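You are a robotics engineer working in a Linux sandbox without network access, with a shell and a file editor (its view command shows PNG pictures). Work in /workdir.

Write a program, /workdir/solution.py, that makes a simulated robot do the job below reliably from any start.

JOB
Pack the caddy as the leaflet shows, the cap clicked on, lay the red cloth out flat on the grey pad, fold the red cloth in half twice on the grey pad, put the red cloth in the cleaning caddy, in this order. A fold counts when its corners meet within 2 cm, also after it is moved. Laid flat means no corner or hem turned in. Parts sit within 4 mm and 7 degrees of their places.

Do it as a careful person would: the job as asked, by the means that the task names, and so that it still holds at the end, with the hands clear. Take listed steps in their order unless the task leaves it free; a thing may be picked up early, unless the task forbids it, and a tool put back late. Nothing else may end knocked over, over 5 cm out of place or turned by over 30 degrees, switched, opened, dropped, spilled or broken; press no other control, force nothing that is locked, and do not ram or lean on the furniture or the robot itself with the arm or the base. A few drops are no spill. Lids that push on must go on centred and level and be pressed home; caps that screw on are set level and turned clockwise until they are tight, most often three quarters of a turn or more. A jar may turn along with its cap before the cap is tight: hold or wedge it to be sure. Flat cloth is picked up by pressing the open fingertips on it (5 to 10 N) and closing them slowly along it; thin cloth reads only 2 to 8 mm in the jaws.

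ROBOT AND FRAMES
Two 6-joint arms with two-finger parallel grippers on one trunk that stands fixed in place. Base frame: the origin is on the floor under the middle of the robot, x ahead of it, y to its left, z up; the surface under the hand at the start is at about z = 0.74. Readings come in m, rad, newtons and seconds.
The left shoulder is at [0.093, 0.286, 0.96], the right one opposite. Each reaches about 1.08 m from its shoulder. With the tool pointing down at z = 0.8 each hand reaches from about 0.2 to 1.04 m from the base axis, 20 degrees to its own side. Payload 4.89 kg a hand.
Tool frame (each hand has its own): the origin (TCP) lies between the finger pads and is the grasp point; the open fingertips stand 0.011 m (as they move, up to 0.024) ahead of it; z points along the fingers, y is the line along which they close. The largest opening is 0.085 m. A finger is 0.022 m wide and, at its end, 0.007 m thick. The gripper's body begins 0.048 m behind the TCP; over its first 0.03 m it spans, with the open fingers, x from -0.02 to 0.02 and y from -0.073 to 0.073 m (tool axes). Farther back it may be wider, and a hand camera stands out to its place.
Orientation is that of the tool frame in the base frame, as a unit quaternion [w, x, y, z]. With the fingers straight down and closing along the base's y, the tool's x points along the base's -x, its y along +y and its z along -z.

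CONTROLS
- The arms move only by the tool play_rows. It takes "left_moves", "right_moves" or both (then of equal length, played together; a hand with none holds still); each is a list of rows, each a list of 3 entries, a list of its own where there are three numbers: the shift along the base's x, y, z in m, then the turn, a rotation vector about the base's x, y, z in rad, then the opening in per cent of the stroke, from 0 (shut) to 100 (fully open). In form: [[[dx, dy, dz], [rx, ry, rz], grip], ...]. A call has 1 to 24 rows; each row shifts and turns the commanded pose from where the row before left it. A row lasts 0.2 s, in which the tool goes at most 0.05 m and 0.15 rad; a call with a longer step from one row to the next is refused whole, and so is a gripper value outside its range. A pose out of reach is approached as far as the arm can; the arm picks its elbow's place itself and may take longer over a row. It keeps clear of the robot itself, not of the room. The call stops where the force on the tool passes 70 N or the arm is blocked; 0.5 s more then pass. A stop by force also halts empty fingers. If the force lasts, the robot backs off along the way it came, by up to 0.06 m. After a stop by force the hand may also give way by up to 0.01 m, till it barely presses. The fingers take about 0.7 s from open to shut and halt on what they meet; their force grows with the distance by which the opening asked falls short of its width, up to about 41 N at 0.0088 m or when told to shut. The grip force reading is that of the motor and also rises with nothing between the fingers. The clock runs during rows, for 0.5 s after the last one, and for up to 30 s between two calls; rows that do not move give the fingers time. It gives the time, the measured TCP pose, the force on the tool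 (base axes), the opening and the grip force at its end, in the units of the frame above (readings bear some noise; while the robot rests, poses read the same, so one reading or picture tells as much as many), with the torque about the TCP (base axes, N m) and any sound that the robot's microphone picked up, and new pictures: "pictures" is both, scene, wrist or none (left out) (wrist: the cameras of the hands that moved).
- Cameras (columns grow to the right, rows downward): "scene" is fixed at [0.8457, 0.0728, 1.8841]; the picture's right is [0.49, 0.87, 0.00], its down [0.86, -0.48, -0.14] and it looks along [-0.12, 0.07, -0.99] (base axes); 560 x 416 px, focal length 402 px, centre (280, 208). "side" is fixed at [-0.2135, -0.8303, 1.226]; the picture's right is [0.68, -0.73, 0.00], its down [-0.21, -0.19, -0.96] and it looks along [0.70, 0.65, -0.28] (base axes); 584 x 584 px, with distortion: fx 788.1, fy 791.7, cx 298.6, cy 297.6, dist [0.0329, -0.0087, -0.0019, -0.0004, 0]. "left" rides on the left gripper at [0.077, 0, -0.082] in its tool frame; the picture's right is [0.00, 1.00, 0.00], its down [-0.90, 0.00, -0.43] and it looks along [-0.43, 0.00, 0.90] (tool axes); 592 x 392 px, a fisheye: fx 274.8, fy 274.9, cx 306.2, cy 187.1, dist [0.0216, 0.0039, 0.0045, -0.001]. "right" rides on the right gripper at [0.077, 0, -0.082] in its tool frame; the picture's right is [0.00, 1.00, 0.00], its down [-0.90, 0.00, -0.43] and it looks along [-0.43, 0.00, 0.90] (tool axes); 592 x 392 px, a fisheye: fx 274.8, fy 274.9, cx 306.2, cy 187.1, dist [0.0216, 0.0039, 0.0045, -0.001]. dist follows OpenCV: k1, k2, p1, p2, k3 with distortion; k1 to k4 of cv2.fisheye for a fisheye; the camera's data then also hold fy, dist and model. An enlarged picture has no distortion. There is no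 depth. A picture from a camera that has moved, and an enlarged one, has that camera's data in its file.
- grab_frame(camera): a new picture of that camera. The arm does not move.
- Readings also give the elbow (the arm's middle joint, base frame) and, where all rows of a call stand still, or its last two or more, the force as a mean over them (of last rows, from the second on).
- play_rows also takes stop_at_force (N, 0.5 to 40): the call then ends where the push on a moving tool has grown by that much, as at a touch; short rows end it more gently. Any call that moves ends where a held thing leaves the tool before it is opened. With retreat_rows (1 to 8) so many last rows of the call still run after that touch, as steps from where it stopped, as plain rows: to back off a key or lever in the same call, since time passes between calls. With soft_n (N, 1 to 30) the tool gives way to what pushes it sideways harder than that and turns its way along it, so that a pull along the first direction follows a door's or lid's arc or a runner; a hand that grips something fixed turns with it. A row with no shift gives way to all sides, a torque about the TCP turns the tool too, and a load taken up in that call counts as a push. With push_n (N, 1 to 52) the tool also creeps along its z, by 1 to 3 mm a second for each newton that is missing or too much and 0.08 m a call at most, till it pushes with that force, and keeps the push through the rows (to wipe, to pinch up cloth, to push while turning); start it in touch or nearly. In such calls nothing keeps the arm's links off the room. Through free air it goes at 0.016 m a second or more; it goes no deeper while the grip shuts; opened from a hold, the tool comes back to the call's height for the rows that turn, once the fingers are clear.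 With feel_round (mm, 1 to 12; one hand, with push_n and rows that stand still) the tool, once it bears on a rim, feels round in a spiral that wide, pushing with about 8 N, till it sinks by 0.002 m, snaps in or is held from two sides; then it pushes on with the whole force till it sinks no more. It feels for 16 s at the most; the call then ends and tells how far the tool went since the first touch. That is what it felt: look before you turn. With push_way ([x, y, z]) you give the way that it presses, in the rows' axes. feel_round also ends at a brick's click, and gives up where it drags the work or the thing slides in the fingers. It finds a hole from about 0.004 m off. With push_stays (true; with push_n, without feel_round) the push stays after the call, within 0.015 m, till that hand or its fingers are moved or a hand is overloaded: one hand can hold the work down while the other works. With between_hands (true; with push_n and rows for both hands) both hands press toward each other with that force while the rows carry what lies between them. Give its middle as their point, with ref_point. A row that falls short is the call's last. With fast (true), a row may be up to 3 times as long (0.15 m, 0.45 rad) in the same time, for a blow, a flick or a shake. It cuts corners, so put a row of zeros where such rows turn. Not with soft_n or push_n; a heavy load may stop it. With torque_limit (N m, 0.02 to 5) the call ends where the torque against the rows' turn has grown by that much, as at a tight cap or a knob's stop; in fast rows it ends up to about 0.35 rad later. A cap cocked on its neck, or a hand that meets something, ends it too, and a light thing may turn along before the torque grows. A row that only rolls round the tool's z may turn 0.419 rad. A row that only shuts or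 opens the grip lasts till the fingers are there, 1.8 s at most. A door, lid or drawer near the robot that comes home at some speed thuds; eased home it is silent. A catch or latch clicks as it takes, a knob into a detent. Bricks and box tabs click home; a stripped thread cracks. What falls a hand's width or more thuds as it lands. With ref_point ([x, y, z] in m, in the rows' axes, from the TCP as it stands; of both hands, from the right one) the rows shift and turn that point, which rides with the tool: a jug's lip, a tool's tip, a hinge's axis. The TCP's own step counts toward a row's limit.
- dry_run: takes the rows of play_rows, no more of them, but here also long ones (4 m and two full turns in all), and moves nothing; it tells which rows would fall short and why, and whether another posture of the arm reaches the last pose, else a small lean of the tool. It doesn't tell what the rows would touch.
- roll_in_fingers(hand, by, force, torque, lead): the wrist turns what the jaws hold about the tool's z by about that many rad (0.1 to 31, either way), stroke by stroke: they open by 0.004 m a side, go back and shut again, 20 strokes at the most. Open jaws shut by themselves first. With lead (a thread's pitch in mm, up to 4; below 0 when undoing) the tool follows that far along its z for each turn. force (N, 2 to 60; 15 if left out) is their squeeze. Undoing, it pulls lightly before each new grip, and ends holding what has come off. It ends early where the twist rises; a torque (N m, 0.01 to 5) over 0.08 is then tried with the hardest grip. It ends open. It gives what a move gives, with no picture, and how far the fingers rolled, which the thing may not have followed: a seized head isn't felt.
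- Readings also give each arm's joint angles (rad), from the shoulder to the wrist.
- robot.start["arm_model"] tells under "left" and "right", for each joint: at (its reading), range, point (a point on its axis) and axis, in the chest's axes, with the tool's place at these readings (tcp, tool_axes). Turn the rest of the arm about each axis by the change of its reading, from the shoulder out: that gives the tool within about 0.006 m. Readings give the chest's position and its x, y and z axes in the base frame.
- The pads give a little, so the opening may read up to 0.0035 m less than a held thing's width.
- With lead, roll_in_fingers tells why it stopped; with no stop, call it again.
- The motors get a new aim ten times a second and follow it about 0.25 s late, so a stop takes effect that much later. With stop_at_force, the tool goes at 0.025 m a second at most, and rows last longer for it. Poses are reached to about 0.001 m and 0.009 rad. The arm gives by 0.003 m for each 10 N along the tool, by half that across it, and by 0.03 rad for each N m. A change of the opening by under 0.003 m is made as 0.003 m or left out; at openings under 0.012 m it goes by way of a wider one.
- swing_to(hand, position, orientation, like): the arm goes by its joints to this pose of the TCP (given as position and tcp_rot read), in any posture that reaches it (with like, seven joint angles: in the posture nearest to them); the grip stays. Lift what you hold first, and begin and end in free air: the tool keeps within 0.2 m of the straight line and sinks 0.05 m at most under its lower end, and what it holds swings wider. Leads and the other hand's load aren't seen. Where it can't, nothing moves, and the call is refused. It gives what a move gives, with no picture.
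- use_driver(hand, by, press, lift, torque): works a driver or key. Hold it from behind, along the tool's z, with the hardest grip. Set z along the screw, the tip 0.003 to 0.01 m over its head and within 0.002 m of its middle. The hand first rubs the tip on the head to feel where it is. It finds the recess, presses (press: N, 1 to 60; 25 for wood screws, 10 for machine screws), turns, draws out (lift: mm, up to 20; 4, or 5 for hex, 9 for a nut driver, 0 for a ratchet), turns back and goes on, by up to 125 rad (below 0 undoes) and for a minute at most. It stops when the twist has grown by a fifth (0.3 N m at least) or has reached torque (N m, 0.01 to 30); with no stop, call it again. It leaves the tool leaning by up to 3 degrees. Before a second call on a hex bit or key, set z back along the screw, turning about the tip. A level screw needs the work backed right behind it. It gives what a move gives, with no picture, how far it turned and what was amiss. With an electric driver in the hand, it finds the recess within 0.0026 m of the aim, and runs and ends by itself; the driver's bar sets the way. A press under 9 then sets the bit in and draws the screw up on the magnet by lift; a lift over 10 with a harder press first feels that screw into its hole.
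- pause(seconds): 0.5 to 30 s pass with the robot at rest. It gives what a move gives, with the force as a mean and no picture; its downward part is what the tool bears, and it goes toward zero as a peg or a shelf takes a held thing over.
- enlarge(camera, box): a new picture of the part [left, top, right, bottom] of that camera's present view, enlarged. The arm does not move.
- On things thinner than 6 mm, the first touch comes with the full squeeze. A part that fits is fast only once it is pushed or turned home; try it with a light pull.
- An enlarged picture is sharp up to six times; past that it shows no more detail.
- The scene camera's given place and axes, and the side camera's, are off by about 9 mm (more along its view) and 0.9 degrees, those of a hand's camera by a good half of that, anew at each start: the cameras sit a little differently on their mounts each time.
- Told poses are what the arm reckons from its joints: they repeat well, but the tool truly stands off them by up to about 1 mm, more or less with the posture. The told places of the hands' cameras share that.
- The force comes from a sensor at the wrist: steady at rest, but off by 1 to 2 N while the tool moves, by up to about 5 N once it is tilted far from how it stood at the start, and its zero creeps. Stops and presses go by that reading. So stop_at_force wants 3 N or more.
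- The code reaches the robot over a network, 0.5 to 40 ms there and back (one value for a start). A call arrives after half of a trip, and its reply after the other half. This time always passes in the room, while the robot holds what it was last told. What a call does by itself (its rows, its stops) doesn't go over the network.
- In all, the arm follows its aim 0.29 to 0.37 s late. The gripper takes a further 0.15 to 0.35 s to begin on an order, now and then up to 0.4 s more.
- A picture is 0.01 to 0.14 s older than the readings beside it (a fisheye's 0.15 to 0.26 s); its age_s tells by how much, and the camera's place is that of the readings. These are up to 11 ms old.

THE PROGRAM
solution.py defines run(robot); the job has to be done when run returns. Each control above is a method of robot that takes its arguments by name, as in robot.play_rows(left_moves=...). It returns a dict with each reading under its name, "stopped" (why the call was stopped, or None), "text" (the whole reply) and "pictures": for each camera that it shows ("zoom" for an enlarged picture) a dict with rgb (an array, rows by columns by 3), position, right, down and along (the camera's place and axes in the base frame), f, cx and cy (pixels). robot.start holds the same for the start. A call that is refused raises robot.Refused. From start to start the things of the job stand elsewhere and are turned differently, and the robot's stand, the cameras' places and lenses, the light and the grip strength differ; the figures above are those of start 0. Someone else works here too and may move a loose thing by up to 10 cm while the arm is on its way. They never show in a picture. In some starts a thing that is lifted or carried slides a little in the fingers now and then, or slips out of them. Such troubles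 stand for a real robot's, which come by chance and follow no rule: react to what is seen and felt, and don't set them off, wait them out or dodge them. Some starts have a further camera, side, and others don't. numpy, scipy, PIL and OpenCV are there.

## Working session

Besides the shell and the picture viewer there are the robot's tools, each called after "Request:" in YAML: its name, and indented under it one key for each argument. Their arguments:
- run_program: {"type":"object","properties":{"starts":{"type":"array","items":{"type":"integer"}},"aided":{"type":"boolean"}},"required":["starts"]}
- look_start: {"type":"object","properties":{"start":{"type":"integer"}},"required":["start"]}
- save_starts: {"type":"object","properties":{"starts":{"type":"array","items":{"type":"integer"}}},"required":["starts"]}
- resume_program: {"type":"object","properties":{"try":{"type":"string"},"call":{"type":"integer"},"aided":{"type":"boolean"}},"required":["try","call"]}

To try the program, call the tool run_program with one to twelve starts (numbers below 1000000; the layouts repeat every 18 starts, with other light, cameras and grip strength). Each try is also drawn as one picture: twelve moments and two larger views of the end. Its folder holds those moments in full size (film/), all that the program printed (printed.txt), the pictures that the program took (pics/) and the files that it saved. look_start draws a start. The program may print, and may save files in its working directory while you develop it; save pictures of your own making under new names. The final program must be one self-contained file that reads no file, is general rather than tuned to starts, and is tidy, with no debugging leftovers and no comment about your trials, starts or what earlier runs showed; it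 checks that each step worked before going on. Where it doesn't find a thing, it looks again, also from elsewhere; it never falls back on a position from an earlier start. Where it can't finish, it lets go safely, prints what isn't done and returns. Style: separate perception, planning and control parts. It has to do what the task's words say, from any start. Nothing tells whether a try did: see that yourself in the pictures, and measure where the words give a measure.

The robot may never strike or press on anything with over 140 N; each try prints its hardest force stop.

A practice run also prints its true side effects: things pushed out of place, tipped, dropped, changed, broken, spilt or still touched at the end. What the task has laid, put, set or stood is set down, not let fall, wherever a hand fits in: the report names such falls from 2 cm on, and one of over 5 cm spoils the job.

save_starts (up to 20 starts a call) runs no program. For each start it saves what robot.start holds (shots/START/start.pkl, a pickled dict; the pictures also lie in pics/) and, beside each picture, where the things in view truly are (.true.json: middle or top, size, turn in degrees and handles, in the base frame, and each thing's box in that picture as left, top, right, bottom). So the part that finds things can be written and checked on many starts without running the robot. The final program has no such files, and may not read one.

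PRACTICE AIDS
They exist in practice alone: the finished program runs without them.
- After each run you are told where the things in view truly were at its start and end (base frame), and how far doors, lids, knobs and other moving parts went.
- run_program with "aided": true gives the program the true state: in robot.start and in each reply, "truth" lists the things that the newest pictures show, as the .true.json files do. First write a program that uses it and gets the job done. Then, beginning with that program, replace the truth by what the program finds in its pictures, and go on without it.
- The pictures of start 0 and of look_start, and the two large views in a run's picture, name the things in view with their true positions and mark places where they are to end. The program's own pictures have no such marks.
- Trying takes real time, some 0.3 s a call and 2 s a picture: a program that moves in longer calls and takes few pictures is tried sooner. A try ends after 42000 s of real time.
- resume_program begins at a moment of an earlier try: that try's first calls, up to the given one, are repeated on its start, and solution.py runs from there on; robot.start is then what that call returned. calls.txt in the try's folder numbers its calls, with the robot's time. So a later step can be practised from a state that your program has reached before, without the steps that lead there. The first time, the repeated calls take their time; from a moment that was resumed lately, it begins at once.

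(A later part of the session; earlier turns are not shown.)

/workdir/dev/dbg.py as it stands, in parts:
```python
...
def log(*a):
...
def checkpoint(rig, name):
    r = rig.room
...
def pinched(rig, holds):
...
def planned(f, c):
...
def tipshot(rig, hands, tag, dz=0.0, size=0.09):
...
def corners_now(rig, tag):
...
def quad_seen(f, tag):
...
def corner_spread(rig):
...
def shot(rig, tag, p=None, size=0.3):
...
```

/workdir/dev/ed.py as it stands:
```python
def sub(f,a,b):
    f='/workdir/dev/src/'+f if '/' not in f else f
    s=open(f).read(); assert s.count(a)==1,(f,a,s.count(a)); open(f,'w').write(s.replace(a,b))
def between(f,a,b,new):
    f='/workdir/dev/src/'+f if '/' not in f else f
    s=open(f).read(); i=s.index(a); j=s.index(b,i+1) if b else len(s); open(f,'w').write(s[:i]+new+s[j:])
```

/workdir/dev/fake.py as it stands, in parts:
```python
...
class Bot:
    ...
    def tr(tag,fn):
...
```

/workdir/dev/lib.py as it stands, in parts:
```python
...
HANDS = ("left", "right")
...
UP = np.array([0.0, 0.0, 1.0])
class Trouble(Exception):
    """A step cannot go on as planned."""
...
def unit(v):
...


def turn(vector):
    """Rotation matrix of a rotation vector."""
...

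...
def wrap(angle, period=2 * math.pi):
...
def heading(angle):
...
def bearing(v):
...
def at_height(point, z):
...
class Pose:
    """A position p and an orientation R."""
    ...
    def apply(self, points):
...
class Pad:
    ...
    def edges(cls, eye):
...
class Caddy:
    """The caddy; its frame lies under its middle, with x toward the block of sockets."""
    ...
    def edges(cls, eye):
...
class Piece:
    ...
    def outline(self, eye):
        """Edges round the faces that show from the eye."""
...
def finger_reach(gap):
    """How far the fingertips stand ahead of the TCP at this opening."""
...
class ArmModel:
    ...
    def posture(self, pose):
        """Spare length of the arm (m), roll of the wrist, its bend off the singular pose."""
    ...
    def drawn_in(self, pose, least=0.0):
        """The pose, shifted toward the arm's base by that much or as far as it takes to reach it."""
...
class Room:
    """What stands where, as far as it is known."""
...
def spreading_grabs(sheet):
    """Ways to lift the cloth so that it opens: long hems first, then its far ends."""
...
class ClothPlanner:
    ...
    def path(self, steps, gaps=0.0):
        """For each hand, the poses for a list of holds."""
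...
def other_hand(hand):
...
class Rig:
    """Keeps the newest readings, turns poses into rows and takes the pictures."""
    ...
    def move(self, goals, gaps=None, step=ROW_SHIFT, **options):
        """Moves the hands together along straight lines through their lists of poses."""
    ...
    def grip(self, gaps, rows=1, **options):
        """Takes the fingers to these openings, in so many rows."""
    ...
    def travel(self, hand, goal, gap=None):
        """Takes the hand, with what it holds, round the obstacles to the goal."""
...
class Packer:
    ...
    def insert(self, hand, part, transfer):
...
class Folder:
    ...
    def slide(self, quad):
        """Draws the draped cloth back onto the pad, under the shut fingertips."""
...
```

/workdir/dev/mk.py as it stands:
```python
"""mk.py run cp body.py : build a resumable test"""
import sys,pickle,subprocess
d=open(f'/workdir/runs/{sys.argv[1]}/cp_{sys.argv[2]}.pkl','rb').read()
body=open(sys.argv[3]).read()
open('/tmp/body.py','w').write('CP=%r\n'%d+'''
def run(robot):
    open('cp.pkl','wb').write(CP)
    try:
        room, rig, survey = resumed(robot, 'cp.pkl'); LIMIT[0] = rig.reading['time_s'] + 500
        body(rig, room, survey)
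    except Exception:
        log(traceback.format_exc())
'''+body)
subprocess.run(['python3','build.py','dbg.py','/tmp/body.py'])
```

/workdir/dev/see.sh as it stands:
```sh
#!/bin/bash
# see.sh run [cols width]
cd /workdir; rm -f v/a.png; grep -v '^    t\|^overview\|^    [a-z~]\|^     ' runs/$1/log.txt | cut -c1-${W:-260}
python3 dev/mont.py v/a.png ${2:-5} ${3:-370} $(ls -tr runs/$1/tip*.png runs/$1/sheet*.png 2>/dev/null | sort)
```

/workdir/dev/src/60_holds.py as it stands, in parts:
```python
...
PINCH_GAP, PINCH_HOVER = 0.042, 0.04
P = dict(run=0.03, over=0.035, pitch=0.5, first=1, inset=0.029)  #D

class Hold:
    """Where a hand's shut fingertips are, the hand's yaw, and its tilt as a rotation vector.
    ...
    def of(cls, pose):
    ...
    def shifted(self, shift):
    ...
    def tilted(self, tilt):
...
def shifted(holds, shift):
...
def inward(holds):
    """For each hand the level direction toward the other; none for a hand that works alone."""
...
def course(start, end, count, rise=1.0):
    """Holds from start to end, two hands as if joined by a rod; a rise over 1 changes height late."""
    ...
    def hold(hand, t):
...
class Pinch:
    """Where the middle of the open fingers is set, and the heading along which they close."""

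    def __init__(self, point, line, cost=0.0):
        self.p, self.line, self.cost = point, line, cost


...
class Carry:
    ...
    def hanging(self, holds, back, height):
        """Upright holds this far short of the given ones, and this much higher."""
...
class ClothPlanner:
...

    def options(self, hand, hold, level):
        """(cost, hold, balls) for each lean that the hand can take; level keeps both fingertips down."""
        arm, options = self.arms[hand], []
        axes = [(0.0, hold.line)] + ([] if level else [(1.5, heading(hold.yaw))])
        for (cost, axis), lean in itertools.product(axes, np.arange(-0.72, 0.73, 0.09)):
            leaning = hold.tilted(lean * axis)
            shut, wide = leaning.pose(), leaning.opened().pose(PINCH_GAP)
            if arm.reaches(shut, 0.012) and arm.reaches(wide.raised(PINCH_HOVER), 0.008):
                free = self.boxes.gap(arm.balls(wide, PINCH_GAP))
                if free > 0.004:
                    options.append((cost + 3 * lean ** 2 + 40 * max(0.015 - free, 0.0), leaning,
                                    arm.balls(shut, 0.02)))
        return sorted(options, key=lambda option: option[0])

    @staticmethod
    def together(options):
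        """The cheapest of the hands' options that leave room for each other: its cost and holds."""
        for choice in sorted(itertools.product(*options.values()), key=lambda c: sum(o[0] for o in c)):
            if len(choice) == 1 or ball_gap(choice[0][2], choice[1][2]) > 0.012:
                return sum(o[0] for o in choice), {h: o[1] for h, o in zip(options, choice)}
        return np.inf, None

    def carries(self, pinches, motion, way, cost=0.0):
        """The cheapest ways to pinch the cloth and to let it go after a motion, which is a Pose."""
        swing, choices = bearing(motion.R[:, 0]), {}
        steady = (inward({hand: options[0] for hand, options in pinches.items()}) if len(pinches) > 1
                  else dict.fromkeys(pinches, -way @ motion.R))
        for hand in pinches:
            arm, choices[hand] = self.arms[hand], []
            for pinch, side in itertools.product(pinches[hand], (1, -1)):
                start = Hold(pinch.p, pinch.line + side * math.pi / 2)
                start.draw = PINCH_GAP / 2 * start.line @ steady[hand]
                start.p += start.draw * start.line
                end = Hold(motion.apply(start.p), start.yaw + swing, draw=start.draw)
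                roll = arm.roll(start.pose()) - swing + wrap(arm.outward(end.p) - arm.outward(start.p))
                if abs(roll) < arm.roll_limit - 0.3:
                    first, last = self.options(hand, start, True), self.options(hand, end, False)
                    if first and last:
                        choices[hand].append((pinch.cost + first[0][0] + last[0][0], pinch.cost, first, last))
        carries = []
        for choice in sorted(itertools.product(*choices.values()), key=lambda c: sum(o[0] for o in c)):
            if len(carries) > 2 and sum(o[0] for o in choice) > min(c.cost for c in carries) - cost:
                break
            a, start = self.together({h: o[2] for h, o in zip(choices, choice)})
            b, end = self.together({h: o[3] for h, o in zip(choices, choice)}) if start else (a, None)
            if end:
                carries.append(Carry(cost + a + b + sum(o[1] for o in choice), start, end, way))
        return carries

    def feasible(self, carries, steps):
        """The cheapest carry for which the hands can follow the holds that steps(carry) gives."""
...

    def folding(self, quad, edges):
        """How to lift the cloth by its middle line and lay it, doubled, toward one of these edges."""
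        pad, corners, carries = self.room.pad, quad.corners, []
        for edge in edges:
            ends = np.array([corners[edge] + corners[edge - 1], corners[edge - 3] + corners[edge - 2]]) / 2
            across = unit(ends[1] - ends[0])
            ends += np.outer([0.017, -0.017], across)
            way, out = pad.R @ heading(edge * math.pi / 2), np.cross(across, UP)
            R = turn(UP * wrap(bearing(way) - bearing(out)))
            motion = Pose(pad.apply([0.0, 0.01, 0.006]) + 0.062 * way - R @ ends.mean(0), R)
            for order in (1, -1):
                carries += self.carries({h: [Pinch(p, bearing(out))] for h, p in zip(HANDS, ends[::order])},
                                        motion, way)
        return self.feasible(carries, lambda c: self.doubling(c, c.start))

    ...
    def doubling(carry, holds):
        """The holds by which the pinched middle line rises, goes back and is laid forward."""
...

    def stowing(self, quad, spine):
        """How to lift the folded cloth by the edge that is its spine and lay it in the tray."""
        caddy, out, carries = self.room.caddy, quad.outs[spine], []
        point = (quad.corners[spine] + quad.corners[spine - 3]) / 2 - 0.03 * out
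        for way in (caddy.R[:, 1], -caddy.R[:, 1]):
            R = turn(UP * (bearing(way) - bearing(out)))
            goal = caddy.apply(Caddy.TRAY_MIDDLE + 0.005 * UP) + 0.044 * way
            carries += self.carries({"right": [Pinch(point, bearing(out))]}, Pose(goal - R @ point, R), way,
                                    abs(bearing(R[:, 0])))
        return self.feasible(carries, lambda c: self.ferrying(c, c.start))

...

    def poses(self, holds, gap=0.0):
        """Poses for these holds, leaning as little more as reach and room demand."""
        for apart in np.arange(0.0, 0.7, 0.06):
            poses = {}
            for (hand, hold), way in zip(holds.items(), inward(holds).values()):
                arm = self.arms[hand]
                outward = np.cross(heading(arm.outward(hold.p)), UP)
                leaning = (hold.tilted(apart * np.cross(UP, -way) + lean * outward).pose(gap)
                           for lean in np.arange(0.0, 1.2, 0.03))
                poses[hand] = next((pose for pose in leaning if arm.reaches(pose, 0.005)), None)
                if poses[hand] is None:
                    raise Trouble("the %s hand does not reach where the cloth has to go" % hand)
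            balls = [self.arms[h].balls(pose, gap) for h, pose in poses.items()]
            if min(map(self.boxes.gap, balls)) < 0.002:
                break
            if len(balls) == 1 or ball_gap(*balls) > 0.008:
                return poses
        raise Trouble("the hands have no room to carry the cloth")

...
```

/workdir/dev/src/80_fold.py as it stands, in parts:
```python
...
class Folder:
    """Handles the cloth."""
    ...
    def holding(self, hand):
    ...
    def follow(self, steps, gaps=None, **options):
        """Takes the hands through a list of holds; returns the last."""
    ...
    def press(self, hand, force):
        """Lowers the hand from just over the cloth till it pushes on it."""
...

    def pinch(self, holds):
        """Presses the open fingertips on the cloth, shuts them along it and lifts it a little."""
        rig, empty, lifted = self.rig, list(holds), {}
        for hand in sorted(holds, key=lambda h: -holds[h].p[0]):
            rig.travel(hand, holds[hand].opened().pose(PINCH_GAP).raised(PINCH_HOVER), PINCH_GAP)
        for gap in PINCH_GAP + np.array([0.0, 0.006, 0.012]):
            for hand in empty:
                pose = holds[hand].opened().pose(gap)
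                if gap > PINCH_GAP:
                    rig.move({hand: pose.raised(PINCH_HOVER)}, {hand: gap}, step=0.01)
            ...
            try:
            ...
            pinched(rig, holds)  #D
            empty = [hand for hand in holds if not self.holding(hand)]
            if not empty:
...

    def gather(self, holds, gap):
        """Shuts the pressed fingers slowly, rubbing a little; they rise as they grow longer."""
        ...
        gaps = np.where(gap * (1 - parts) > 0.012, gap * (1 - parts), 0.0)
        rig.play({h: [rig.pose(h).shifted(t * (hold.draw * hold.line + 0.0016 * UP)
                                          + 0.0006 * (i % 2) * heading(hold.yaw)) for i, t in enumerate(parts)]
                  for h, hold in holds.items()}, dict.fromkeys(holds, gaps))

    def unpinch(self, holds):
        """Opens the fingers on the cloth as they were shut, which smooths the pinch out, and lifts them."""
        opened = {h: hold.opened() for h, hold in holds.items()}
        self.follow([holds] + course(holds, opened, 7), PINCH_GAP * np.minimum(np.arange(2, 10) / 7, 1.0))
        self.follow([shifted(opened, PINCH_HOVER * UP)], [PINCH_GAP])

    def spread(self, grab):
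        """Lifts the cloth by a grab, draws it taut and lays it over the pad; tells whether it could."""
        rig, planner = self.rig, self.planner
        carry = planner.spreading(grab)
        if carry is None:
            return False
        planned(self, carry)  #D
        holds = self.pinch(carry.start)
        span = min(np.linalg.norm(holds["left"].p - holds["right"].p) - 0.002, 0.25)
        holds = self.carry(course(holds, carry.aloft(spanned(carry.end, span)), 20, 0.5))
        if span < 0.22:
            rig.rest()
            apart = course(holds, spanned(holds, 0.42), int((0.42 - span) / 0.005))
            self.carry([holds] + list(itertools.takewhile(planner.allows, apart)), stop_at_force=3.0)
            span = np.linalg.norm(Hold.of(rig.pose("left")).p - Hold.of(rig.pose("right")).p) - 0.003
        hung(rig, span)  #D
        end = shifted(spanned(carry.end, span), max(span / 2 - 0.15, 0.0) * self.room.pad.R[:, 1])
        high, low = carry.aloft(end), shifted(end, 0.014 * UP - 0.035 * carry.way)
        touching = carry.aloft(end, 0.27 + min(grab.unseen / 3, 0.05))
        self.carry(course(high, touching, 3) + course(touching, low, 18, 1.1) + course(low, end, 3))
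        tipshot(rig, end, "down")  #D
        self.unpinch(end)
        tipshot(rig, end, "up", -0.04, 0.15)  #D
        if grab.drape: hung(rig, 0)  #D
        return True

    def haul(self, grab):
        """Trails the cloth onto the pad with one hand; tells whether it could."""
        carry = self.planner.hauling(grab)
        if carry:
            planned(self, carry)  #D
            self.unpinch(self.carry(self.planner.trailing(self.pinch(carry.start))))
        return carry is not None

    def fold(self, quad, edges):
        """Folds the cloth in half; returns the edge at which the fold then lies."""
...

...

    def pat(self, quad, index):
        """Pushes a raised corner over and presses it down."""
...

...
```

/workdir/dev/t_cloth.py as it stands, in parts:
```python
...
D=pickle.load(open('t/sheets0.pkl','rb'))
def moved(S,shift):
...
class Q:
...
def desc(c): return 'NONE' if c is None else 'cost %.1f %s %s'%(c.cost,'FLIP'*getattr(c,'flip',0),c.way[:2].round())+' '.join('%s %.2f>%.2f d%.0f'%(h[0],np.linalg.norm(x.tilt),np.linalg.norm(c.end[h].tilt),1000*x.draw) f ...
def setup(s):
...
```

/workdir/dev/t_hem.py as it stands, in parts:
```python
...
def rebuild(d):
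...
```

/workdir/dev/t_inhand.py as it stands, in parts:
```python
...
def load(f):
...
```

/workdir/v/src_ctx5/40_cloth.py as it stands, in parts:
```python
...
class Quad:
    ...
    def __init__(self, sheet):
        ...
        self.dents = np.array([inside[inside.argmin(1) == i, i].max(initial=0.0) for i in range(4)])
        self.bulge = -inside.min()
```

```bash
cd /workdir/dev; cp -r src ../v/src_ctx6; cat > /tmp/p.py <<'EOF'
from ed import *
sub('60_holds.py', 'P = dict(run=0.03, over=0.035, pitch=0.5, first=1, inset=0.029)  #D',
 'P = dict(run=0.03, over=0.035, pitch=0.5, first=1, inset=0.029, deep=0.045, tip=0.008, gap2=0.06, ridge=0.07, lean=0.4, force2=0, stow=3, drag=0)  #D')
between('60_holds.py', '    def folding(self, quad, edges):', '    @staticmethod\n    def doubling', '''    def folding(self, quad, edges, spine=None):
        """How to lift the cloth by its middle line and lay it, doubled, toward one of these edges."""
        pad, carries = self.room.pad, []
        for edge in edges:
            sides = [(edge - 1) % 4, (edge + 1) % 4]
            insets = [0.017 if spine is None else 0.012 if side == spine else P["deep"] for side in sides]
            ends = np.array([quad.midpoint(side) for side in sides])
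            across, middle = unit(ends[1] - ends[0]), ends.mean(0)
            ends += np.outer([insets[0], -insets[1]], across)
            way, out = pad.R @ heading(edge * math.pi / 2), np.cross(across, UP)
            R = turn(UP * wrap(bearing(way) - bearing(out)))
            motion = Pose(pad.apply([0.0, 0.01, 0.006]) + 0.062 * way - R @ middle, R)
            for order in (1, -1):
                carries += self.carries({h: [Pinch(p, bearing(out))] for h, p in zip(HANDS, ends[::order])},
                                        motion, way)
        return self.feasible(carries, lambda c: self.doubling(c, c.start))

''')
between('60_holds.py', '    def stowing(self, quad, spine):', '    def poses(self', '''    def stowing(self, quad, spine, first):
        """How to lift the folded cloth by the edge that is its spine and lay it in the tray."""
        caddy, out, carries = self.room.caddy, quad.outs[spine], []
        kind = P["stow"]
        point = quad.midpoint(spine) - {1: 0.03, 2: 0.0, 3: 0.014, 4: 0.012, 5: 0.014}[kind] * out
        ways, ahead, hang = [caddy.R[:, 1], -caddy.R[:, 1]], {1: 0.044, 2: 0.075, 3: 0.06, 4: 0.062, 5: 0.06}[kind], 0.135
        if kind == 2:
            out = unit(out + quad.outs[first])
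            point, hang = quad.middle + 0.075 * out, 0.18
            ways = [caddy.R @ heading(a * math.pi / 4) for a in (1, 3, 5, 7)]
        if kind == 5:
            point = point + 0.03 * quad.outs[first]
        for way in ways:
            R = turn(UP * (bearing(way) - bearing(out)))
            goal = caddy.apply(Caddy.TRAY_MIDDLE + 0.007 * UP) + R @ at_height(point - quad.middle, 0.0)
            line = bearing(out) + (0.0 if kind in (1, 4) else math.pi / 2)
            carries += self.carries({"right": [Pinch(point, line)]}, Pose(goal - R @ point, R), way,
                                    abs(bearing(R[:, 0])))
        for carry in carries:
            carry.hang = hang
        return self.feasible(carries, lambda c: self.ferrying(c, c.start))

    @staticmethod
    def ferrying(carry, holds):
        """The holds by which the folded cloth rises, goes over to the tray and is laid in it."""
        up, over = shifted(holds, (carry.hang + 0.025) * UP), carry.hanging(carry.end, carry.hang - 0.02, carry.hang + 0.05)
        down = shifted(over, -0.07 * UP)
        return course(holds, up, 9) + course(up, over, 16) + course(over, down, 6) + course(down, carry.end, 14, 1.3)

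''')
sub('40_cloth.py', '        self.bulge = -inside.min()\n', '''        self.bulge = -inside.min()

    def midpoint(self, edge):
        return (self.corners[edge] + self.corners[(edge + 1) % 4]) / 2
''')
between('80_fold.py', '    def unpinch(self, holds):', '    def spread(', '''    def unpinch(self, holds):
        """Opens the fingers on the cloth as they were shut, which smooths the pinch out, and lifts them."""
        opened = {h: hold.opened() for h, hold in holds.items()}
        self.follow([holds] + course(holds, opened, 7), PINCH_GAP * np.minimum(np.arange(2, 10) / 7, 1.0))
        self.withdraw(opened)

    def withdraw(self, holds):
        """Lifts the empty hands; the robot may take the end of their push for a loss, and stop."""
        gap = max(self.rig.asked[hand] for hand in holds)
        try:
            self.follow([shifted(holds, PINCH_HOVER * UP)], [gap])
        except Stopped:
            self.follow([shifted(holds, PINCH_HOVER * UP)], [gap])

    def pinch_doubled(self, holds, lead):
        """One hand raises a ridge from the spine; the other takes that ridge by both of its layers."""
        rig, second, way = self.rig, other_hand(lead), inward(holds)[lead]
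        ridge = holds[second].tilted(P["lean"] * np.cross(UP, way) - holds[second].tilt)
        waiting = ridge.shifted(0.06 * UP).pose(P["gap2"])
        rig.travel(second, waiting.shifted(0.03 * way), P["gap2"])
        self.pinch({lead: holds[lead]}, 0.0035)
        raised = holds[lead].shifted(P["ridge"] * UP + 0.018 * way)
        rig.move({lead: raised.pose(), second: waiting}, step=0.008)
        shot(rig, "ridge")  #D
        for height in (P["tip"], 0.004, 0.0):
            pose = ridge.shifted(height * UP).pose(P["gap2"])
            rig.move({second: pose.raised(0.02)}, {second: P["gap2"]}, step=0.02)
            rig.move({second: pose.raised(0.0 if height else 0.004)}, step=0.01, stop_at_force=4.0)
            if not height:
                self.press(second, 3.0)
            tipshot(rig, [second], "open", 0, 0.14)  #D
            self.gather({second: ridge}, P["gap2"])
            pinched(rig, holds)  #D
            if rig.gap(second) > 0.0035:
                break
        else:
            raise Trouble("the fingers did not catch both layers")
        shot(rig, "nipped")  #D
        level = {lead: holds[lead].shifted(P["ridge"] * UP),
                 second: ridge.shifted(P["ridge"] * UP - 0.008 * way).tilted(-0.4 * ridge.tilt)}
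        self.carry(course({lead: raised, second: Hold.of(rig.pose(second))}, level, 7))
        return level

''')
sub('80_fold.py', 'def pinch(self, holds):', 'def pinch(self, holds, least=0.0017):')
sub('80_fold.py', 'empty = [hand for hand in holds if not self.holding(hand)]', 'empty = [hand for hand in holds if rig.gap(hand) < least]')
between('80_fold.py', '    def fold(self, quad, edges):', '    def pat(', '''    def fold(self, quad, edges, spine=None):
        """Folds the cloth in half; returns the edge at which the fold then lies."""
        carry = self.planner.folding(quad, edges, spine)
        if carry is None:
            raise Trouble("the hands cannot reach the cloth's middle line")
        planned(self, carry)  #D
        if spine is None:
            holds = self.pinch(carry.start)
        else:
            holds = self.pinch_doubled(carry.start, max(HANDS, key=lambda h: carry.start[h].p @ quad.outs[spine]))
        steps = self.planner.doubling(carry, holds)
        if spine is not None: self.carry(steps[:8]); shot(self.rig, "up", self.room.pad.p + 0.08 * UP); steps = steps[8:]  #D
        holds = self.carry(steps)
        corners_now(self.rig, "down")  #D
        self.rig.grip(dict.fromkeys(holds, 0.022))
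        past = shifted(holds, 0.045 * carry.way - 0.003 * UP)
        self.follow(course(holds, past, 6), [0.022] * 6)
        self.withdraw(past)
        return round(bearing(carry.way) / (math.pi / 2)) % 4

    def stow(self, quad, spine, first):
        """Lays the folded cloth in the caddy's tray."""
        carry = self.planner.stowing(quad, spine, first)
        if carry is None:
            raise Trouble("the hand cannot take the folded cloth to the tray")
        planned(self, carry)  #D
        steps = self.planner.ferrying(carry, self.pinch(carry.start, 0.003))
        self.carry(steps[:25]); shot(self.rig, "ferry", self.rig.pose("right").p - 0.08 * UP); steps = steps[25:]  #D
        holds = self.carry(steps)
        corners_now(self.rig, "down")  #D
        self.unpinch(holds)
        shot(self.rig, "stowed", self.room.caddy.apply(Caddy.TRAY_MIDDLE))  #D

''')
EOF
python3 /tmp/p.py 2>&1 || (cd /workdir/dev && PYTHONPATH=. python3 /tmp/p.py)
cat > f2.py <<'EOF'
def body(rig, room, survey):
    f = Folder(rig, room, survey); q = quad_seen(f, 'fold1')
    e = f.fold(q, (0, 2), 3); q = quad_seen(f, 'fold2'); log(corner_spread(rig)); checkpoint(rig, 'folded')
    f.stow(q, e, 3); q = quad_seen(f, 'stowed'); log(corner_spread(rig))
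EOF
python3 mk.py 027_start5 fold1 f2.py; cat fake.py
```

```text
Traceback (most recent call last):
  File "/tmp/p.py", line 1, in <module>
    from ed import *
ModuleNotFoundError: No module named 'ed'
2745 lines
"""dry test of the cloth control with a kinematic stand-in robot"""
import sys; sys.path.insert(0,'/workdir'); import os; os.makedirs('/tmp/fk',exist_ok=True)
import t_cloth, solution as s, numpy as np, pickle, copy
from scipy.spatial.transform import Rotation
D=t_cloth.D; os.chdir('/tmp/fk'); open('log.txt','w')
class Bot:
    def __init__(b,st): b.start=st; b.r={k:copy.deepcopy(v) for k,v in st.items()}; b.r['stopped']=None; b.r['text']=''; b.rows=0
    def play_rows(b,**k):
        for h in s.HANDS:
            rows=k.get(h+'_moves',[]); assert len(rows)<=24
            for i,(d,r,g) in enumerate(rows):
                assert np.linalg.norm(d)<=0.05 and np.linalg.norm(r)<=0.15 and 0<=g<=100,(d,r,g)
                b.r[h+'_position']=(np.array(b.r[h+'_position'])+d).tolist(); w,x,y,z=b.r[h+'_tcp_rot']
                x,y,z,w=(Rotation.from_rotvec(r)*Rotation.from_quat([x,y,z,w])).as_quat(); b.r[h+'_tcp_rot']=[w,x,y,z]; b.r[h+'_finger_gap']=max(g*0.00085,0.002)
            if rows: b.r[h+'_wrist_force']=[0,0,k.get('push_n',0)]; n=len(rows)
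        b.r['time_s']+=0.2*n+0.5
        if k.get('stop_at_force')==3.0 and abs(b.r['left_position'][1]-b.r['right_position'][1])>0.22: return dict(b.r,stopped='as much as was asked')
        return dict(b.r)
    def pause(b,seconds): return dict(b.r)
s.TIPS[0]=False; s.hung=lambda *a:0; s.corners_now=lambda *a:0; s.LIMIT[0]=1e9
for n in map(int,sys.argv[1:]):
    R,room,T=t_cloth.setup(n); r2=s.Room(); r2.pad=s.Pose(room.pad.p); r2.caddy=s.Pose(room.caddy.p); r2.packed=set(s.PARTS); r2.leaflet=room.leaflet; r2.outline=np.array([[-1,0,room.pad.p[0]-0.19]])
    bot=Bot(pickle.load(open(f'/workdir/shots/{n}/start.pkl','rb'))); rig=s.Rig(bot,r2); f=s.Folder(rig,r2,None); rig.move(s.PARKING); m=r2.pad.p+[0,0.01,0.002]
    def tr(tag,fn):
        t=bot.r['time_s']
        try: fn(); rig.park()
        except s.Trouble as e: print(n,tag,'TROUBLE',e); f.put_down()
        return '%s %.0f'%(tag,bot.r['time_s']-t)
    out=[]
    for i in (2,4,14,1,22):
        S=t_cloth.rebuild(D[i][2]); S=t_cloth.moved(S,(np.array(T['red cloth']['centre']) if i in (2,4) else m)-S.outline.mean(0)); g=s.spreading_grabs(S)
        out.append(tr('spread%d'%i,lambda: any(map(f.spread,g)) or any(map(f.haul,g)) or print('NO WAY')))
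    out.append(tr('haul',lambda: any(map(f.haul,g))))
    Q=t_cloth.Q
    for i in range(4): out.append(tr('pat%d'%i,lambda: f.pat(Q(m,.296,.296),i)))
    out.append(tr('slide',lambda: f.slide(Q(m+[-0.09,0.02,0],.2,.296,0.05))))
    for tag,q,e in (('f1 side',Q(m,.296,.296),(1,3)),('f2 x',Q(m,.296,.148),(0,2)),('f1 x',Q(m,.296,.296),(0,2)),('f2 side',Q(m,.148,.296),(1,3))): out.append(tr(tag,lambda: f.fold(q,e)))
    for sp in range(4): out.append(tr('stow%d'%sp,lambda: f.stow(Q(m,.148,.148),sp)))
    print(n,out)
```

```bash
cd /workdir/dev; grep -n "class Q" -A10 t_cloth.py; python3 - <<'EOF'
from ed import *
f='/workdir/dev/fake.py'
sub(f,'max(g*0.00085,0.002)','max(g*0.00085,0.004)')
sub(f,'s.corners_now=lambda *a:0;','s.corners_now=lambda *a:0; s.shot=lambda *a:0;')
between(f,'    for i in (2,4,14,1,22):','    print(n,out)','''    Q=t_cloth.Q
    if os.environ.get('SPREAD'):
      for i in (2,4,14,1,22):
        S=t_cloth.rebuild(D[i][2]); S=t_cloth.moved(S,(np.array(T['red cloth']['centre']) if i in (2,4) else m)-S.outline.mean(0)); g=s.spreading_grabs(S)
        out.append(tr('spread%d'%i,lambda: any(map(f.spread,g)) or any(map(f.haul,g)) or print('NO WAY')))
      out.append(tr('slide',lambda: f.slide(Q(m+[-0.09,0.02,0],.2,.296,0.05))))
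    for tag,q,e,sp in (('f1 side',Q(m,.296,.296),(1,3),None),('f2 x',Q(m,.296,.148),(0,2),1),('f2 x',Q(m,.296,.148),(0,2),3),('f1 x',Q(m,.296,.296),(0,2),None),('f2 side',Q(m,.148,.296),(1,3),0),('f2 side',Q(m,.148,.296),(1,3),2)): out.append(tr(tag,lambda: f.fold(q,e,sp)))
    for k in (2,3,4):
      s.P['stow']=k
      for sp in (0,2): out.append(tr('stow%d/%d'%(k,sp),lambda: f.stow(Q(m,.148,.148),sp,3)))
''')
EOF
echo "Q.midpoint = lambda self, e: (self.corners[e] + self.corners[(e + 1) % 4]) / 2" > /tmp/x; grep -n "Q=\|def Q\|__main__" t_cloth.py
```

```text
6:class Q:
7-    def __init__(s,m,a,b,yaw=0):
8-        R=turn(UP*yaw); s.corners=m+np.array([[a,-b,0],[a,b,0],[-a,b,0],[-a,-b,0]])@R.T/2; s.outs=[R@heading(i*math.pi/2) for i in range(4)]; s.middle=m; s.lengths=np.array([b,a,b,a])
9-def desc(c): return 'NONE' if c is None else 'cost %.1f %s %s'%(c.cost,'FLIP'*getattr(c,'flip',0),c.way[:2].round())+' '.join('%s %.2f>%.2f d%.0f'%(h[0],np.linalg.norm(x.tilt),np.linalg.norm(c.end[h].tilt),1000*x.draw) for h,x in c.start.items())
10-def setup(s):
11-    st=pickle.load(open(f'/workdir/shots/{s}/start.pkl','rb')); R=FakeRig(st); T={}
12-    for f in glob.glob(f'/workdir/shots/{s}/pics/*.true.json'):
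13-        for t in json.load(open(f))['things']: T.setdefault(t['name'],{}).update(t)
14-    room=Room(); room.pad=Pose(T['grey pad']['top']); room.caddy=Pose(room.pad.p+[-0.01,-0.31,-0.004]); room.packed=set(PARTS); room.outline=np.array([[-1,0,room.pad.p[0]-0.19]])
15-    room.leaflet=Box(Pose(room.pad.apply([0.2,0,0]),turn([0,0.55,0]))@Pose([0.05,0,0.16]),(0.1,0.46,0.38))
16-    return R,room,T
17:if __name__=='__main__':
```

```bash
cd /workdir/dev; python3 - <<'EOF'
from ed import *
sub('/workdir/dev/t_cloth.py','def desc(c):','    def midpoint(s,e): return (s.corners[e]+s.corners[(e+1)%4])/2\ndef desc(c):')
EOF
time python3 fake.py 0 5 11 1
```

```text
0 f2 side TROUBLE no free way for the hand
0 ['f1 side 43', 'f2 x 43', 'f2 x 43', 'f1 x 36', 'f2 side 49', 'f2 side 0', 'stow2/0 28', 'stow2/2 27', 'stow3/0 29', 'stow3/2 28', 'stow4/0 28', 'stow4/2 28']
5 f2 x TROUBLE the left hand cannot reach along its path
5 f2 side TROUBLE the hands cannot reach the cloth's middle line
5 f2 side TROUBLE no free way for the hand
5 ['f1 side 44', 'f2 x 43', 'f2 x 38', 'f1 x 40', 'f2 side 0', 'f2 side 0', 'stow2/0 28', 'stow2/2 27', 'stow3/0 28', 'stow3/2 28', 'stow4/0 28', 'stow4/2 28']
11 f2 side TROUBLE no free way for the hand
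11 ['f1 side 43', 'f2 x 43', 'f2 x 43', 'f1 x 36', 'f2 side 43', 'f2 side 0', 'stow2/0 28', 'stow2/2 27', 'stow3/0 32', 'stow3/2 28', 'stow4/0 28', 'stow4/2 28']
1 f2 side TROUBLE no free way for the hand
1 ['f1 side 38', 'f2 x 43', 'f2 x 44', 'f1 x 36', 'f2 side 44', 'f2 side 0', 'stow2/0 27', 'stow2/2 26', 'stow3/0 28', 'stow3/2 27', 'stow4/0 27', 'stow4/2 27']
real	0m28.520s
user	0m27.847s
sys	0m0.316s
```

```bash
cd /workdir/dev; sed -i "s/except s.Trouble as e: print(n,tag,'TROUBLE',e); f.put_down()/except s.Trouble as e:\n            import traceback; print(n,tag,'TROUBLE',e,[(x.name,x.line[:50]) for x in traceback.extract_tb(e.__traceback__)][2:5]); f.put_down()/" fake.py; python3 fake.py 5 | cut -c1-400
```

```text
5 f2 x TROUBLE the left hand cannot reach along its path [('fold', 'holds = self.pinch_doubled(carry.start, max(HANDS,'), ('pinch_doubled', 'self.carry(course({lead: raised, second: Hold.of(r'), ('carry', 'holds = self.follow(steps, **options)')]
5 f2 side TROUBLE the hands cannot reach the cloth's middle line [('fold', 'raise Trouble("the hands cannot reach the cloth\'s ')]
5 f2 side TROUBLE no free way for the hand [('fold', 'holds = self.pinch_doubled(carry.start, max(HANDS,'), ('pinch_doubled', 'rig.travel(second, waiting.shifted(0.03 * way), P['), ('travel', 'route = plan_route(self.arms[hand], self.pose(hand')]
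5 ['f1 side 44', 'f2 x 43', 'f2 x 38', 'f1 x 40', 'f2 side 0', 'f2 side 0', 'stow2/0 28', 'stow2/2 27', 'stow3/0 28', 'stow3/2 28', 'stow4/0 28', 'stow4/2 28']
```

```bash
cd /workdir/dev; cat > /tmp/d.py <<'EOF'
import sys; sys.path.insert(0,'/workdir/dev'); sys.argv=['x']
exec(open('/workdir/dev/fake.py').read().split('for n in map')[0])
n=5
R,room,T=t_cloth.setup(n); r2=s.Room(); r2.pad=s.Pose(room.pad.p); r2.caddy=s.Pose(room.caddy.p); r2.packed=set(s.PARTS); r2.leaflet=room.leaflet; r2.outline=np.array([[-1,0,room.pad.p[0]-0.19]])
bot=Bot(pickle.load(open(f'/workdir/shots/{n}/start.pkl','rb'))); rig=s.Rig(bot,r2); f=s.Folder(rig,r2,None); rig.move(s.PARKING); m=r2.pad.p+[0,0.01,0.002]
op=rig.play
def play(paths,*a,**k):
    try: return op(paths,*a,**k)
    except s.Trouble:
        for h,p in paths.items():
            for q in p: print(h,q.p,q.R[:,2],np.round(rig.arms[h].posture(q),3))
        raise
rig.play=play
f.fold(t_cloth.Q(m,.296,.148),(0,2),3)
EOF
python3 /tmp/d.py 2>&1 | head -30
```

```text
right [ 0.83   -0.1258  0.8415] [ 0.      0.2667 -0.9638] [ 0.116 -1.444  0.964]
right [ 0.83   -0.1261  0.8415] [ 0.      0.2667 -0.9638] [ 0.116 -1.445  0.964]
right [ 0.83   -0.1265  0.8415] [ 0.      0.2667 -0.9638] [ 0.116 -1.445  0.964]
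right [ 0.83   -0.1269  0.8415] [ 0.      0.2667 -0.9638] [ 0.116 -1.445  0.964]
right [ 0.83   -0.1272  0.8415] [ 0.      0.2667 -0.9638] [ 0.116 -1.446  0.964]
right [ 0.83   -0.1276  0.8415] [ 0.      0.2667 -0.9638] [ 0.116 -1.446  0.964]
right [ 0.83   -0.128   0.8415] [ 0.      0.2667 -0.9638] [ 0.116 -1.447  0.964]
right [ 0.83   -0.1283  0.8415] [ 0.      0.2667 -0.9638] [ 0.116 -1.447  0.964]
right [ 0.83   -0.1287  0.8415] [ 0.      0.2667 -0.9638] [ 0.116 -1.448  0.964]
right [ 0.83   -0.1291  0.8415] [ 0.      0.2667 -0.9638] [ 0.117 -1.448  0.964]
right [ 0.83   -0.1294  0.8415] [ 0.      0.2667 -0.9638] [ 0.117 -1.449  0.964]
right [ 0.83   -0.1298  0.8415] [ 0.      0.2667 -0.9638] [ 0.117 -1.449  0.964]
right [ 0.83   -0.1302  0.8415] [ 0.      0.2667 -0.9638] [ 0.117 -1.45   0.964]
right [ 0.83   -0.1305  0.8415] [ 0.      0.2667 -0.9638] [ 0.117 -1.45   0.964]
right [ 0.83   -0.1311  0.8415] [ 0.      0.275  -0.9614] [ 0.118 -1.453  0.962]
right [ 0.83   -0.1317  0.8416] [ 0.      0.2832 -0.9591] [ 0.119 -1.456  0.96 ]
right [ 0.83   -0.1322  0.8416] [ 0.      0.2914 -0.9566] [ 0.119 -1.459  0.957]
right [ 0.83   -0.1328  0.8416] [ 0.      0.2996 -0.9541] [ 0.12  -1.462  0.955]
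right [ 0.83   -0.1334  0.8416] [ 0.      0.3078 -0.9515] [ 0.121 -1.466  0.952]
right [ 0.83   -0.1339  0.8416] [ 0.      0.3159 -0.9488] [ 0.122 -1.469  0.949]
right [ 0.83   -0.1345  0.8416] [ 0.     0.324 -0.946] [ 0.122 -1.472  0.947]
right [ 0.83   -0.1349  0.8416] [ 0.     0.324 -0.946] [ 0.123 -1.472  0.947]
right [ 0.83   -0.1352  0.8416] [ 0.     0.324 -0.946] [ 0.123 -1.473  0.947]
right [ 0.83   -0.1356  0.8416] [ 0.     0.324 -0.946] [ 0.123 -1.473  0.947]
right [ 0.83   -0.136   0.8416] [ 0.     0.324 -0.946] [ 0.123 -1.474  0.947]
right [ 0.83   -0.1363  0.8416] [ 0.     0.324 -0.946] [ 0.123 -1.474  0.947]
right [ 0.83   -0.1367  0.8416] [ 0.     0.324 -0.946] [ 0.123 -1.475  0.947]
right [ 0.83   -0.1371  0.8416] [ 0.     0.324 -0.946] [ 0.123 -1.475  0.946]
right [ 0.83   -0.1372  0.8416] [ 0.      0.3159 -0.9488] [ 0.123 -1.473  0.949]
right [ 0.83   -0.1374  0.8416] [ 0.      0.3078 -0.9515] [ 0.122 -1.471  0.952]
```

```bash
cd /workdir/dev; cat > /tmp/p.py <<'EOF'
from ed import *
sub('60_holds.py','''    """Where the middle of the open fingers is set, and the heading along which they close."""

    def __init__(self, point, line, cost=0.0):
        self.p, self.line, self.cost = point, line, cost
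''','''    """Where the open fingers are set, the heading along which they close, and the price of a lean."""

    def __init__(self, point, line, cost=0.0, upright=3.0):
        self.p, self.line, self.cost, self.upright = point, line, cost, upright
''')
sub('60_holds.py','def options(self, hand, hold, level):','def options(self, hand, hold, level, upright):')
sub('60_holds.py','cost + 3 * lean ** 2','cost + upright * lean ** 2')
sub('60_holds.py','first, last = self.options(hand, start, True), self.options(hand, end, False)','first, last = (self.options(hand, hold, hold is start, pinch.upright) for hold in (start, end))')
sub('60_holds.py','''            for order in (1, -1):
                carries += self.carries({h: [Pinch(p, bearing(out))] for h, p in zip(HANDS, ends[::order])},
                                        motion, way)
''','''            pinches = [[Pinch(end, bearing(out), upright=15.0 if side == spine else 3.0)]
                       for end, side in zip(ends, sides)]
            for order in (1, -1):
                carries += self.carries(dict(zip(HANDS, pinches[::order])), motion, way)
''')
between('80_fold.py', '    def pinch_doubled(', '    def spread(', '''    def pinch_doubled(self, holds, lead):
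        """One hand raises a ridge from the spine; the other takes that ridge by both of its layers."""
        rig, second, way = self.rig, other_hand(lead), inward(holds)[lead]
        waiting = holds[second].shifted(0.06 * UP).pose(P["gap2"])
        rig.travel(second, rig.arms[second].drawn_in(waiting.shifted(0.04 * way)), P["gap2"])
        self.pinch({lead: holds[lead]}, 0.0035)
        raised = holds[lead].shifted(P["ridge"] * UP + 0.012 * way)
        rig.move({lead: raised.pose()}, step=0.008)
        shot(rig, "ridge")  #D
        for height in (P["tip"], 0.004, 0.0):
            pose = holds[second].shifted(height * UP).pose(P["gap2"])
            rig.move({second: pose.raised(0.03)}, {second: P["gap2"]}, step=0.02)
            rig.move({second: pose.raised(0.0 if height else 0.004)}, step=0.01, stop_at_force=4.0)
            if not height:
                self.press(second, 3.0)
            tipshot(rig, [second], "open", 0, 0.14)  #D
            self.gather({second: holds[second]}, P["gap2"])
            pinched(rig, holds)  #D
            if rig.gap(second) > 0.0035:
                break
        else:
            raise Trouble("the fingers did not catch both layers")
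        shot(rig, "nipped")  #D
        level = shifted(holds, P["ridge"] * UP)
        level[second].p -= 0.005 * way
        rig.move({hand: hold.pose() for hand, hold in level.items()}, step=0.008)
        return level

''')
EOF
PYTHONPATH=. python3 /tmp/p.py; python3 mk.py 027_start5 fold1 f2.py; python3 fake.py 0 5 11 1| grep -v "f2 side T" | cut -c1-400; grep PLAN /tmp/fk/log.txt | cut -c1-200 | sed -n '1,3p;13,15p'
```

```text
2745 lines
0 ['f1 side 43', 'f2 x 44', 'f2 x 44', 'f1 x 36', 'f2 side 49', 'f2 side 49', 'stow2/0 28', 'stow2/2 27', 'stow3/0 29', 'stow3/2 28', 'stow4/0 28', 'stow4/2 28']
5 ['f1 side 44', 'f2 x 43', 'f2 x 44', 'f1 x 36', 'f2 side 0', 'f2 side 49', 'stow2/0 28', 'stow2/2 27', 'stow3/0 28', 'stow3/2 28', 'stow4/0 28', 'stow4/2 28']
11 ['f1 side 43', 'f2 x 44', 'f2 x 44', 'f1 x 36', 'f2 side 44', 'f2 side 49', 'stow2/0 28', 'stow2/2 27', 'stow3/0 32', 'stow3/2 28', 'stow4/0 28', 'stow4/2 28']
1 ['f1 side 38', 'f2 x 43', 'f2 x 44', 'f1 x 36', 'f2 side 44', 'f2 side 43', 'stow2/0 27', 'stow2/2 26', 'stow3/0 28', 'stow3/2 27', 'stow4/0 27', 'stow4/2 27']
  PLAN cost 0.1 way [0. 1. 0.]  l [0.911 0.025 0.746] yaw 0.00 lean 0.18 draw -0 -> [0.911 0.087 0.75 ] swing 0.00 lean 0.09 r [0.649 0.025 0.746] yaw 3.14 lean 0.00 draw -0 -> [0.649 0.087 0.75 ] swi
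  PLAN cost 0.8 way [1. 0. 0.]  l [0.78  0.087 0.746] yaw -1.57 lean 0.00 draw 0 -> [0.842 0.087 0.75 ] swing 0.00 lean 0.00 r [ 0.78  -0.004  0.746] yaw 1.57 lean 0.36 draw 0 -> [ 0.842 -0.004  0.75 
  PLAN cost 0.8 way [1. 0. 0.]  l [0.78  0.054 0.746] yaw -1.57 lean 0.36 draw 0 -> [0.842 0.054 0.75 ] swing 0.00 lean 0.36 r [ 0.78  -0.037  0.746] yaw 1.57 lean 0.00 draw 0 -> [ 0.842 -0.037  0.75 
  PLAN cost 0.3 way [-0. -1.  0.]  l [ 0.699 -0.075  0.746] yaw -3.14 lean 0.09 draw 0 -> [ 0.699 -0.137  0.75 ] swing 0.00 lean 0.00 r [ 0.961 -0.075  0.746] yaw 0.00 lean 0.27 draw -0 -> [ 0.961 -0.
  PLAN cost 0.8 way [-1.  0.  0.]  l [ 0.83  -0.013  0.746] yaw 4.71 lean 0.00 draw 0 -> [ 0.768 -0.013  0.75 ] swing 0.00 lean 0.00 r [ 0.83  -0.104  0.746] yaw 1.57 lean 0.36 draw 0 -> [ 0.768 -0.10
  PLAN cost 0.8 way [1. 0. 0.]  l [ 0.83  -0.046  0.746] yaw -1.57 lean 0.36 draw 0 -> [ 0.892 -0.046  0.75 ] swing 0.00 lean 0.36 r [ 0.83  -0.137  0.746] yaw 1.57 lean 0.00 draw 0 -> [ 0.892 -0.137 
```

```bash
cd /workdir/dev; cat > /tmp/p.py <<'EOF'
from ed import *
sub('80_fold.py','''        rig.play({h: [rig.pose(h).shifted(t * (hold.draw * hold.line + 0.0016 * UP)
''','''        rise = finger_reach(0.0) - finger_reach(gap) - 0.0008
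        rig.play({h: [rig.pose(h).shifted(t * (hold.draw * hold.line + rise * UP)
''')
EOF
PYTHONPATH=. python3 /tmp/p.py; python3 mk.py 027_start5 fold1 f2.py
```

```text
2746 lines
```

Request:
resume_program:
  try: "027_start5"
  call: 128
  aided: true

```text
start 5: the program ran to its end; ended at 468 s after 76 calls; force stops 0; side effects: none; picture: runs/029_start5/film.png
truly, at the start (base frame, m): mister bottle middle [0.967, 0.272, 0.803], turned -65.0 degrees; felt eraser middle [0.939, 0.184, 0.782], turned 85.0 degrees; dusting brush middle [0.707, 0.253, 0.748], turned -3.0 degrees; mister cap middle [0.895, 0.136, 0.756], turned 79.0 degrees; red cloth middle [0.798, 0.196, 0.758], its own corners [[0.782, 0.296, 0.741], [0.85, 0.235, 0.748], [0.751, 0.074, 0.745], [0.76, 0.241, 0.743]], 24% lying open; grey pad top [0.83, -0.085, 0.744], turned -90.0 degrees; cleaning caddy top [0.789, -0.395, 0.746], turned -90.0 degrees; cleaning caddy middle [0.82, -0.395, 0.761], turned -90.0 degrees
truly, at the end (base frame, m): mister bottle middle [0.967, 0.272, 0.803], turned -65.0 degrees; felt eraser middle [0.939, 0.184, 0.782], turned 85.0 degrees; dusting brush middle [0.707, 0.253, 0.748], turned -3.0 degrees; mister cap middle [0.895, 0.135, 0.756], turned 81.0 degrees; red cloth middle [0.78, -0.415, 0.76], its own corners [[0.744, -0.338, 0.747], [0.751, -0.355, 0.747], [0.763, -0.326, 0.747], [0.751, -0.327, 0.747]], 20% lying open; grey pad top [0.83, -0.085, 0.744], turned -90.0 degrees; cleaning caddy top [0.789, -0.395, 0.746], turned -90.0 degrees
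```

```bash
cd /workdir; dev/see.sh 029_start5 4 400
```

```text
SHEET 1 fold1 area 0.515 true 0.51 [[979, -5, 746], [683, -4, 745], [677, -9, 745], [974, -5, 745]] hems ['311/291', '297/279', '150/140', '153/122'] t270 real 12
  QUAD [[978, -154], [982, -5], [677, -2], [681, -151]] len [148. 306. 149. 297.] blunt [2. 2. 9. 2.] dents [1. 6. 6. 2.] bulge 2
  PLAN cost 0.7 way [-1.  0.  0.]  l [ 0.83  -0.049  0.746] yaw -1.57 lean 0.27 draw 0 -> [ 0.768 -0.046  0.75 ] swing -0.00 lean 0.27 r [ 0.83  -0.14   0.746] yaw -4.71 lean 0.09 draw -0 -> [ 0.768 -0.138  0.75 ] swing -0.00 lean 0.09
  press right F 5.9 off 12 z 0.7467
  PINCHED ['r gap 4.4 gf 8']
  SHOT ridge 0.4 [[966, -40, 745], [697, -41, 746], [692, -47, 745], [962, -38, 745]] 0.83 ['l gap 60.5 gf 0', 'r gap 4.4 gf 9']
  PINCHED ['l gap 3.5 gf 28', 'r gap 4.4 gf 9']
  PINCHED ['l gap 4.0 gf 32', 'r gap 4.4 gf 9']
  SHOT nipped 0.26 [[899, -15, 749], [764, -26, 747], [746, -30, 746], [903, -17, 745]] 0.831 ['l gap 4.0 gf 32', 'r gap 4.4 gf 8']
  SHOT up 0.12 [[854, -9, 824], [813, -22, 827], [813, -25, 808], [815, -19, 815]] 0.952 ['l gap 4.0 gf 31', 'r gap 4.4 gf 8']
  CORNERS down t392 0.2 [[833, 2, 745], [811, -26, 745], [847, -20, 745], [839, -3, 745]]
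SHEET 2 fold2 area 0.232 true 0.24 [[803, 3, 745], [769, -23, 745], [810, -21, 745], [807, -4, 745]] hems ['142/133', '248/108', '74/38'] t405 real 1679
  QUAD [[837, -147], [806, -2], [660, -6], [687, -145]] len [149. 146. 142. 150.] blunt [30.  1.  4.  1.] dents [23.  4.  5. 23.] bulge 8
pairs 01 43 12 41 23 17 30 8 02 25 13 42
CHECKPOINT folded t 404.9 pics 8 real 1679
  PLAN cost 1.4 way [-0. -1. -0.]  r [ 0.687 -0.073  0.746] yaw 0.19 lean 0.00 draw 0 -> [ 0.775 -0.455  0.753] swing 1.38 lean 0.00
  press right F 7.2 off 12 z 0.7481
  PINCHED ['r gap 2.0 gf 41']
  press right F 6.8 off 9 z 0.7484
  PINCHED ['r gap 2.9 gf 41']
  press right F 7.1 off 2 z 0.7486
  PINCHED ['r gap 5.9 gf 32']
  SHOT ferry 0.12 [[760, -267, 864], [773, -278, 859], [788, -263, 847], [778, -267, 852]] 0.973 ['l gap 22.0 gf 0', 'r gap 5.5 gf 32']
  CORNERS down t458 0.16 [[747, -337, 747], [752, -352, 747], [764, -323, 747], [754, -327, 747]]
  SHOT stowed 0.2 [[744, -338, 747], [751, -355, 747], [763, -326, 747], [751, -327, 747]] 0.796 ['l gap 22.0 gf 0', 'r gap 42.5 gf 0']
SHEET 3 stowed area 0.187 true 0.2 [[744, -338, 747], [751, -355, 747], [763, -326, 747], [751, -327, 747]] hems ['146/68', '77/32'] t468 real 2477
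  QUAD [[805, -514], [854, -371], [749, -320], [705, -462]] len [151. 117. 149. 112.] blunt [24.  1.  9. 11.] dents [17.  6.  9. 18.] bulge 7
pairs 01 18 12 31 23 12 30 13 02 22 13 28
```

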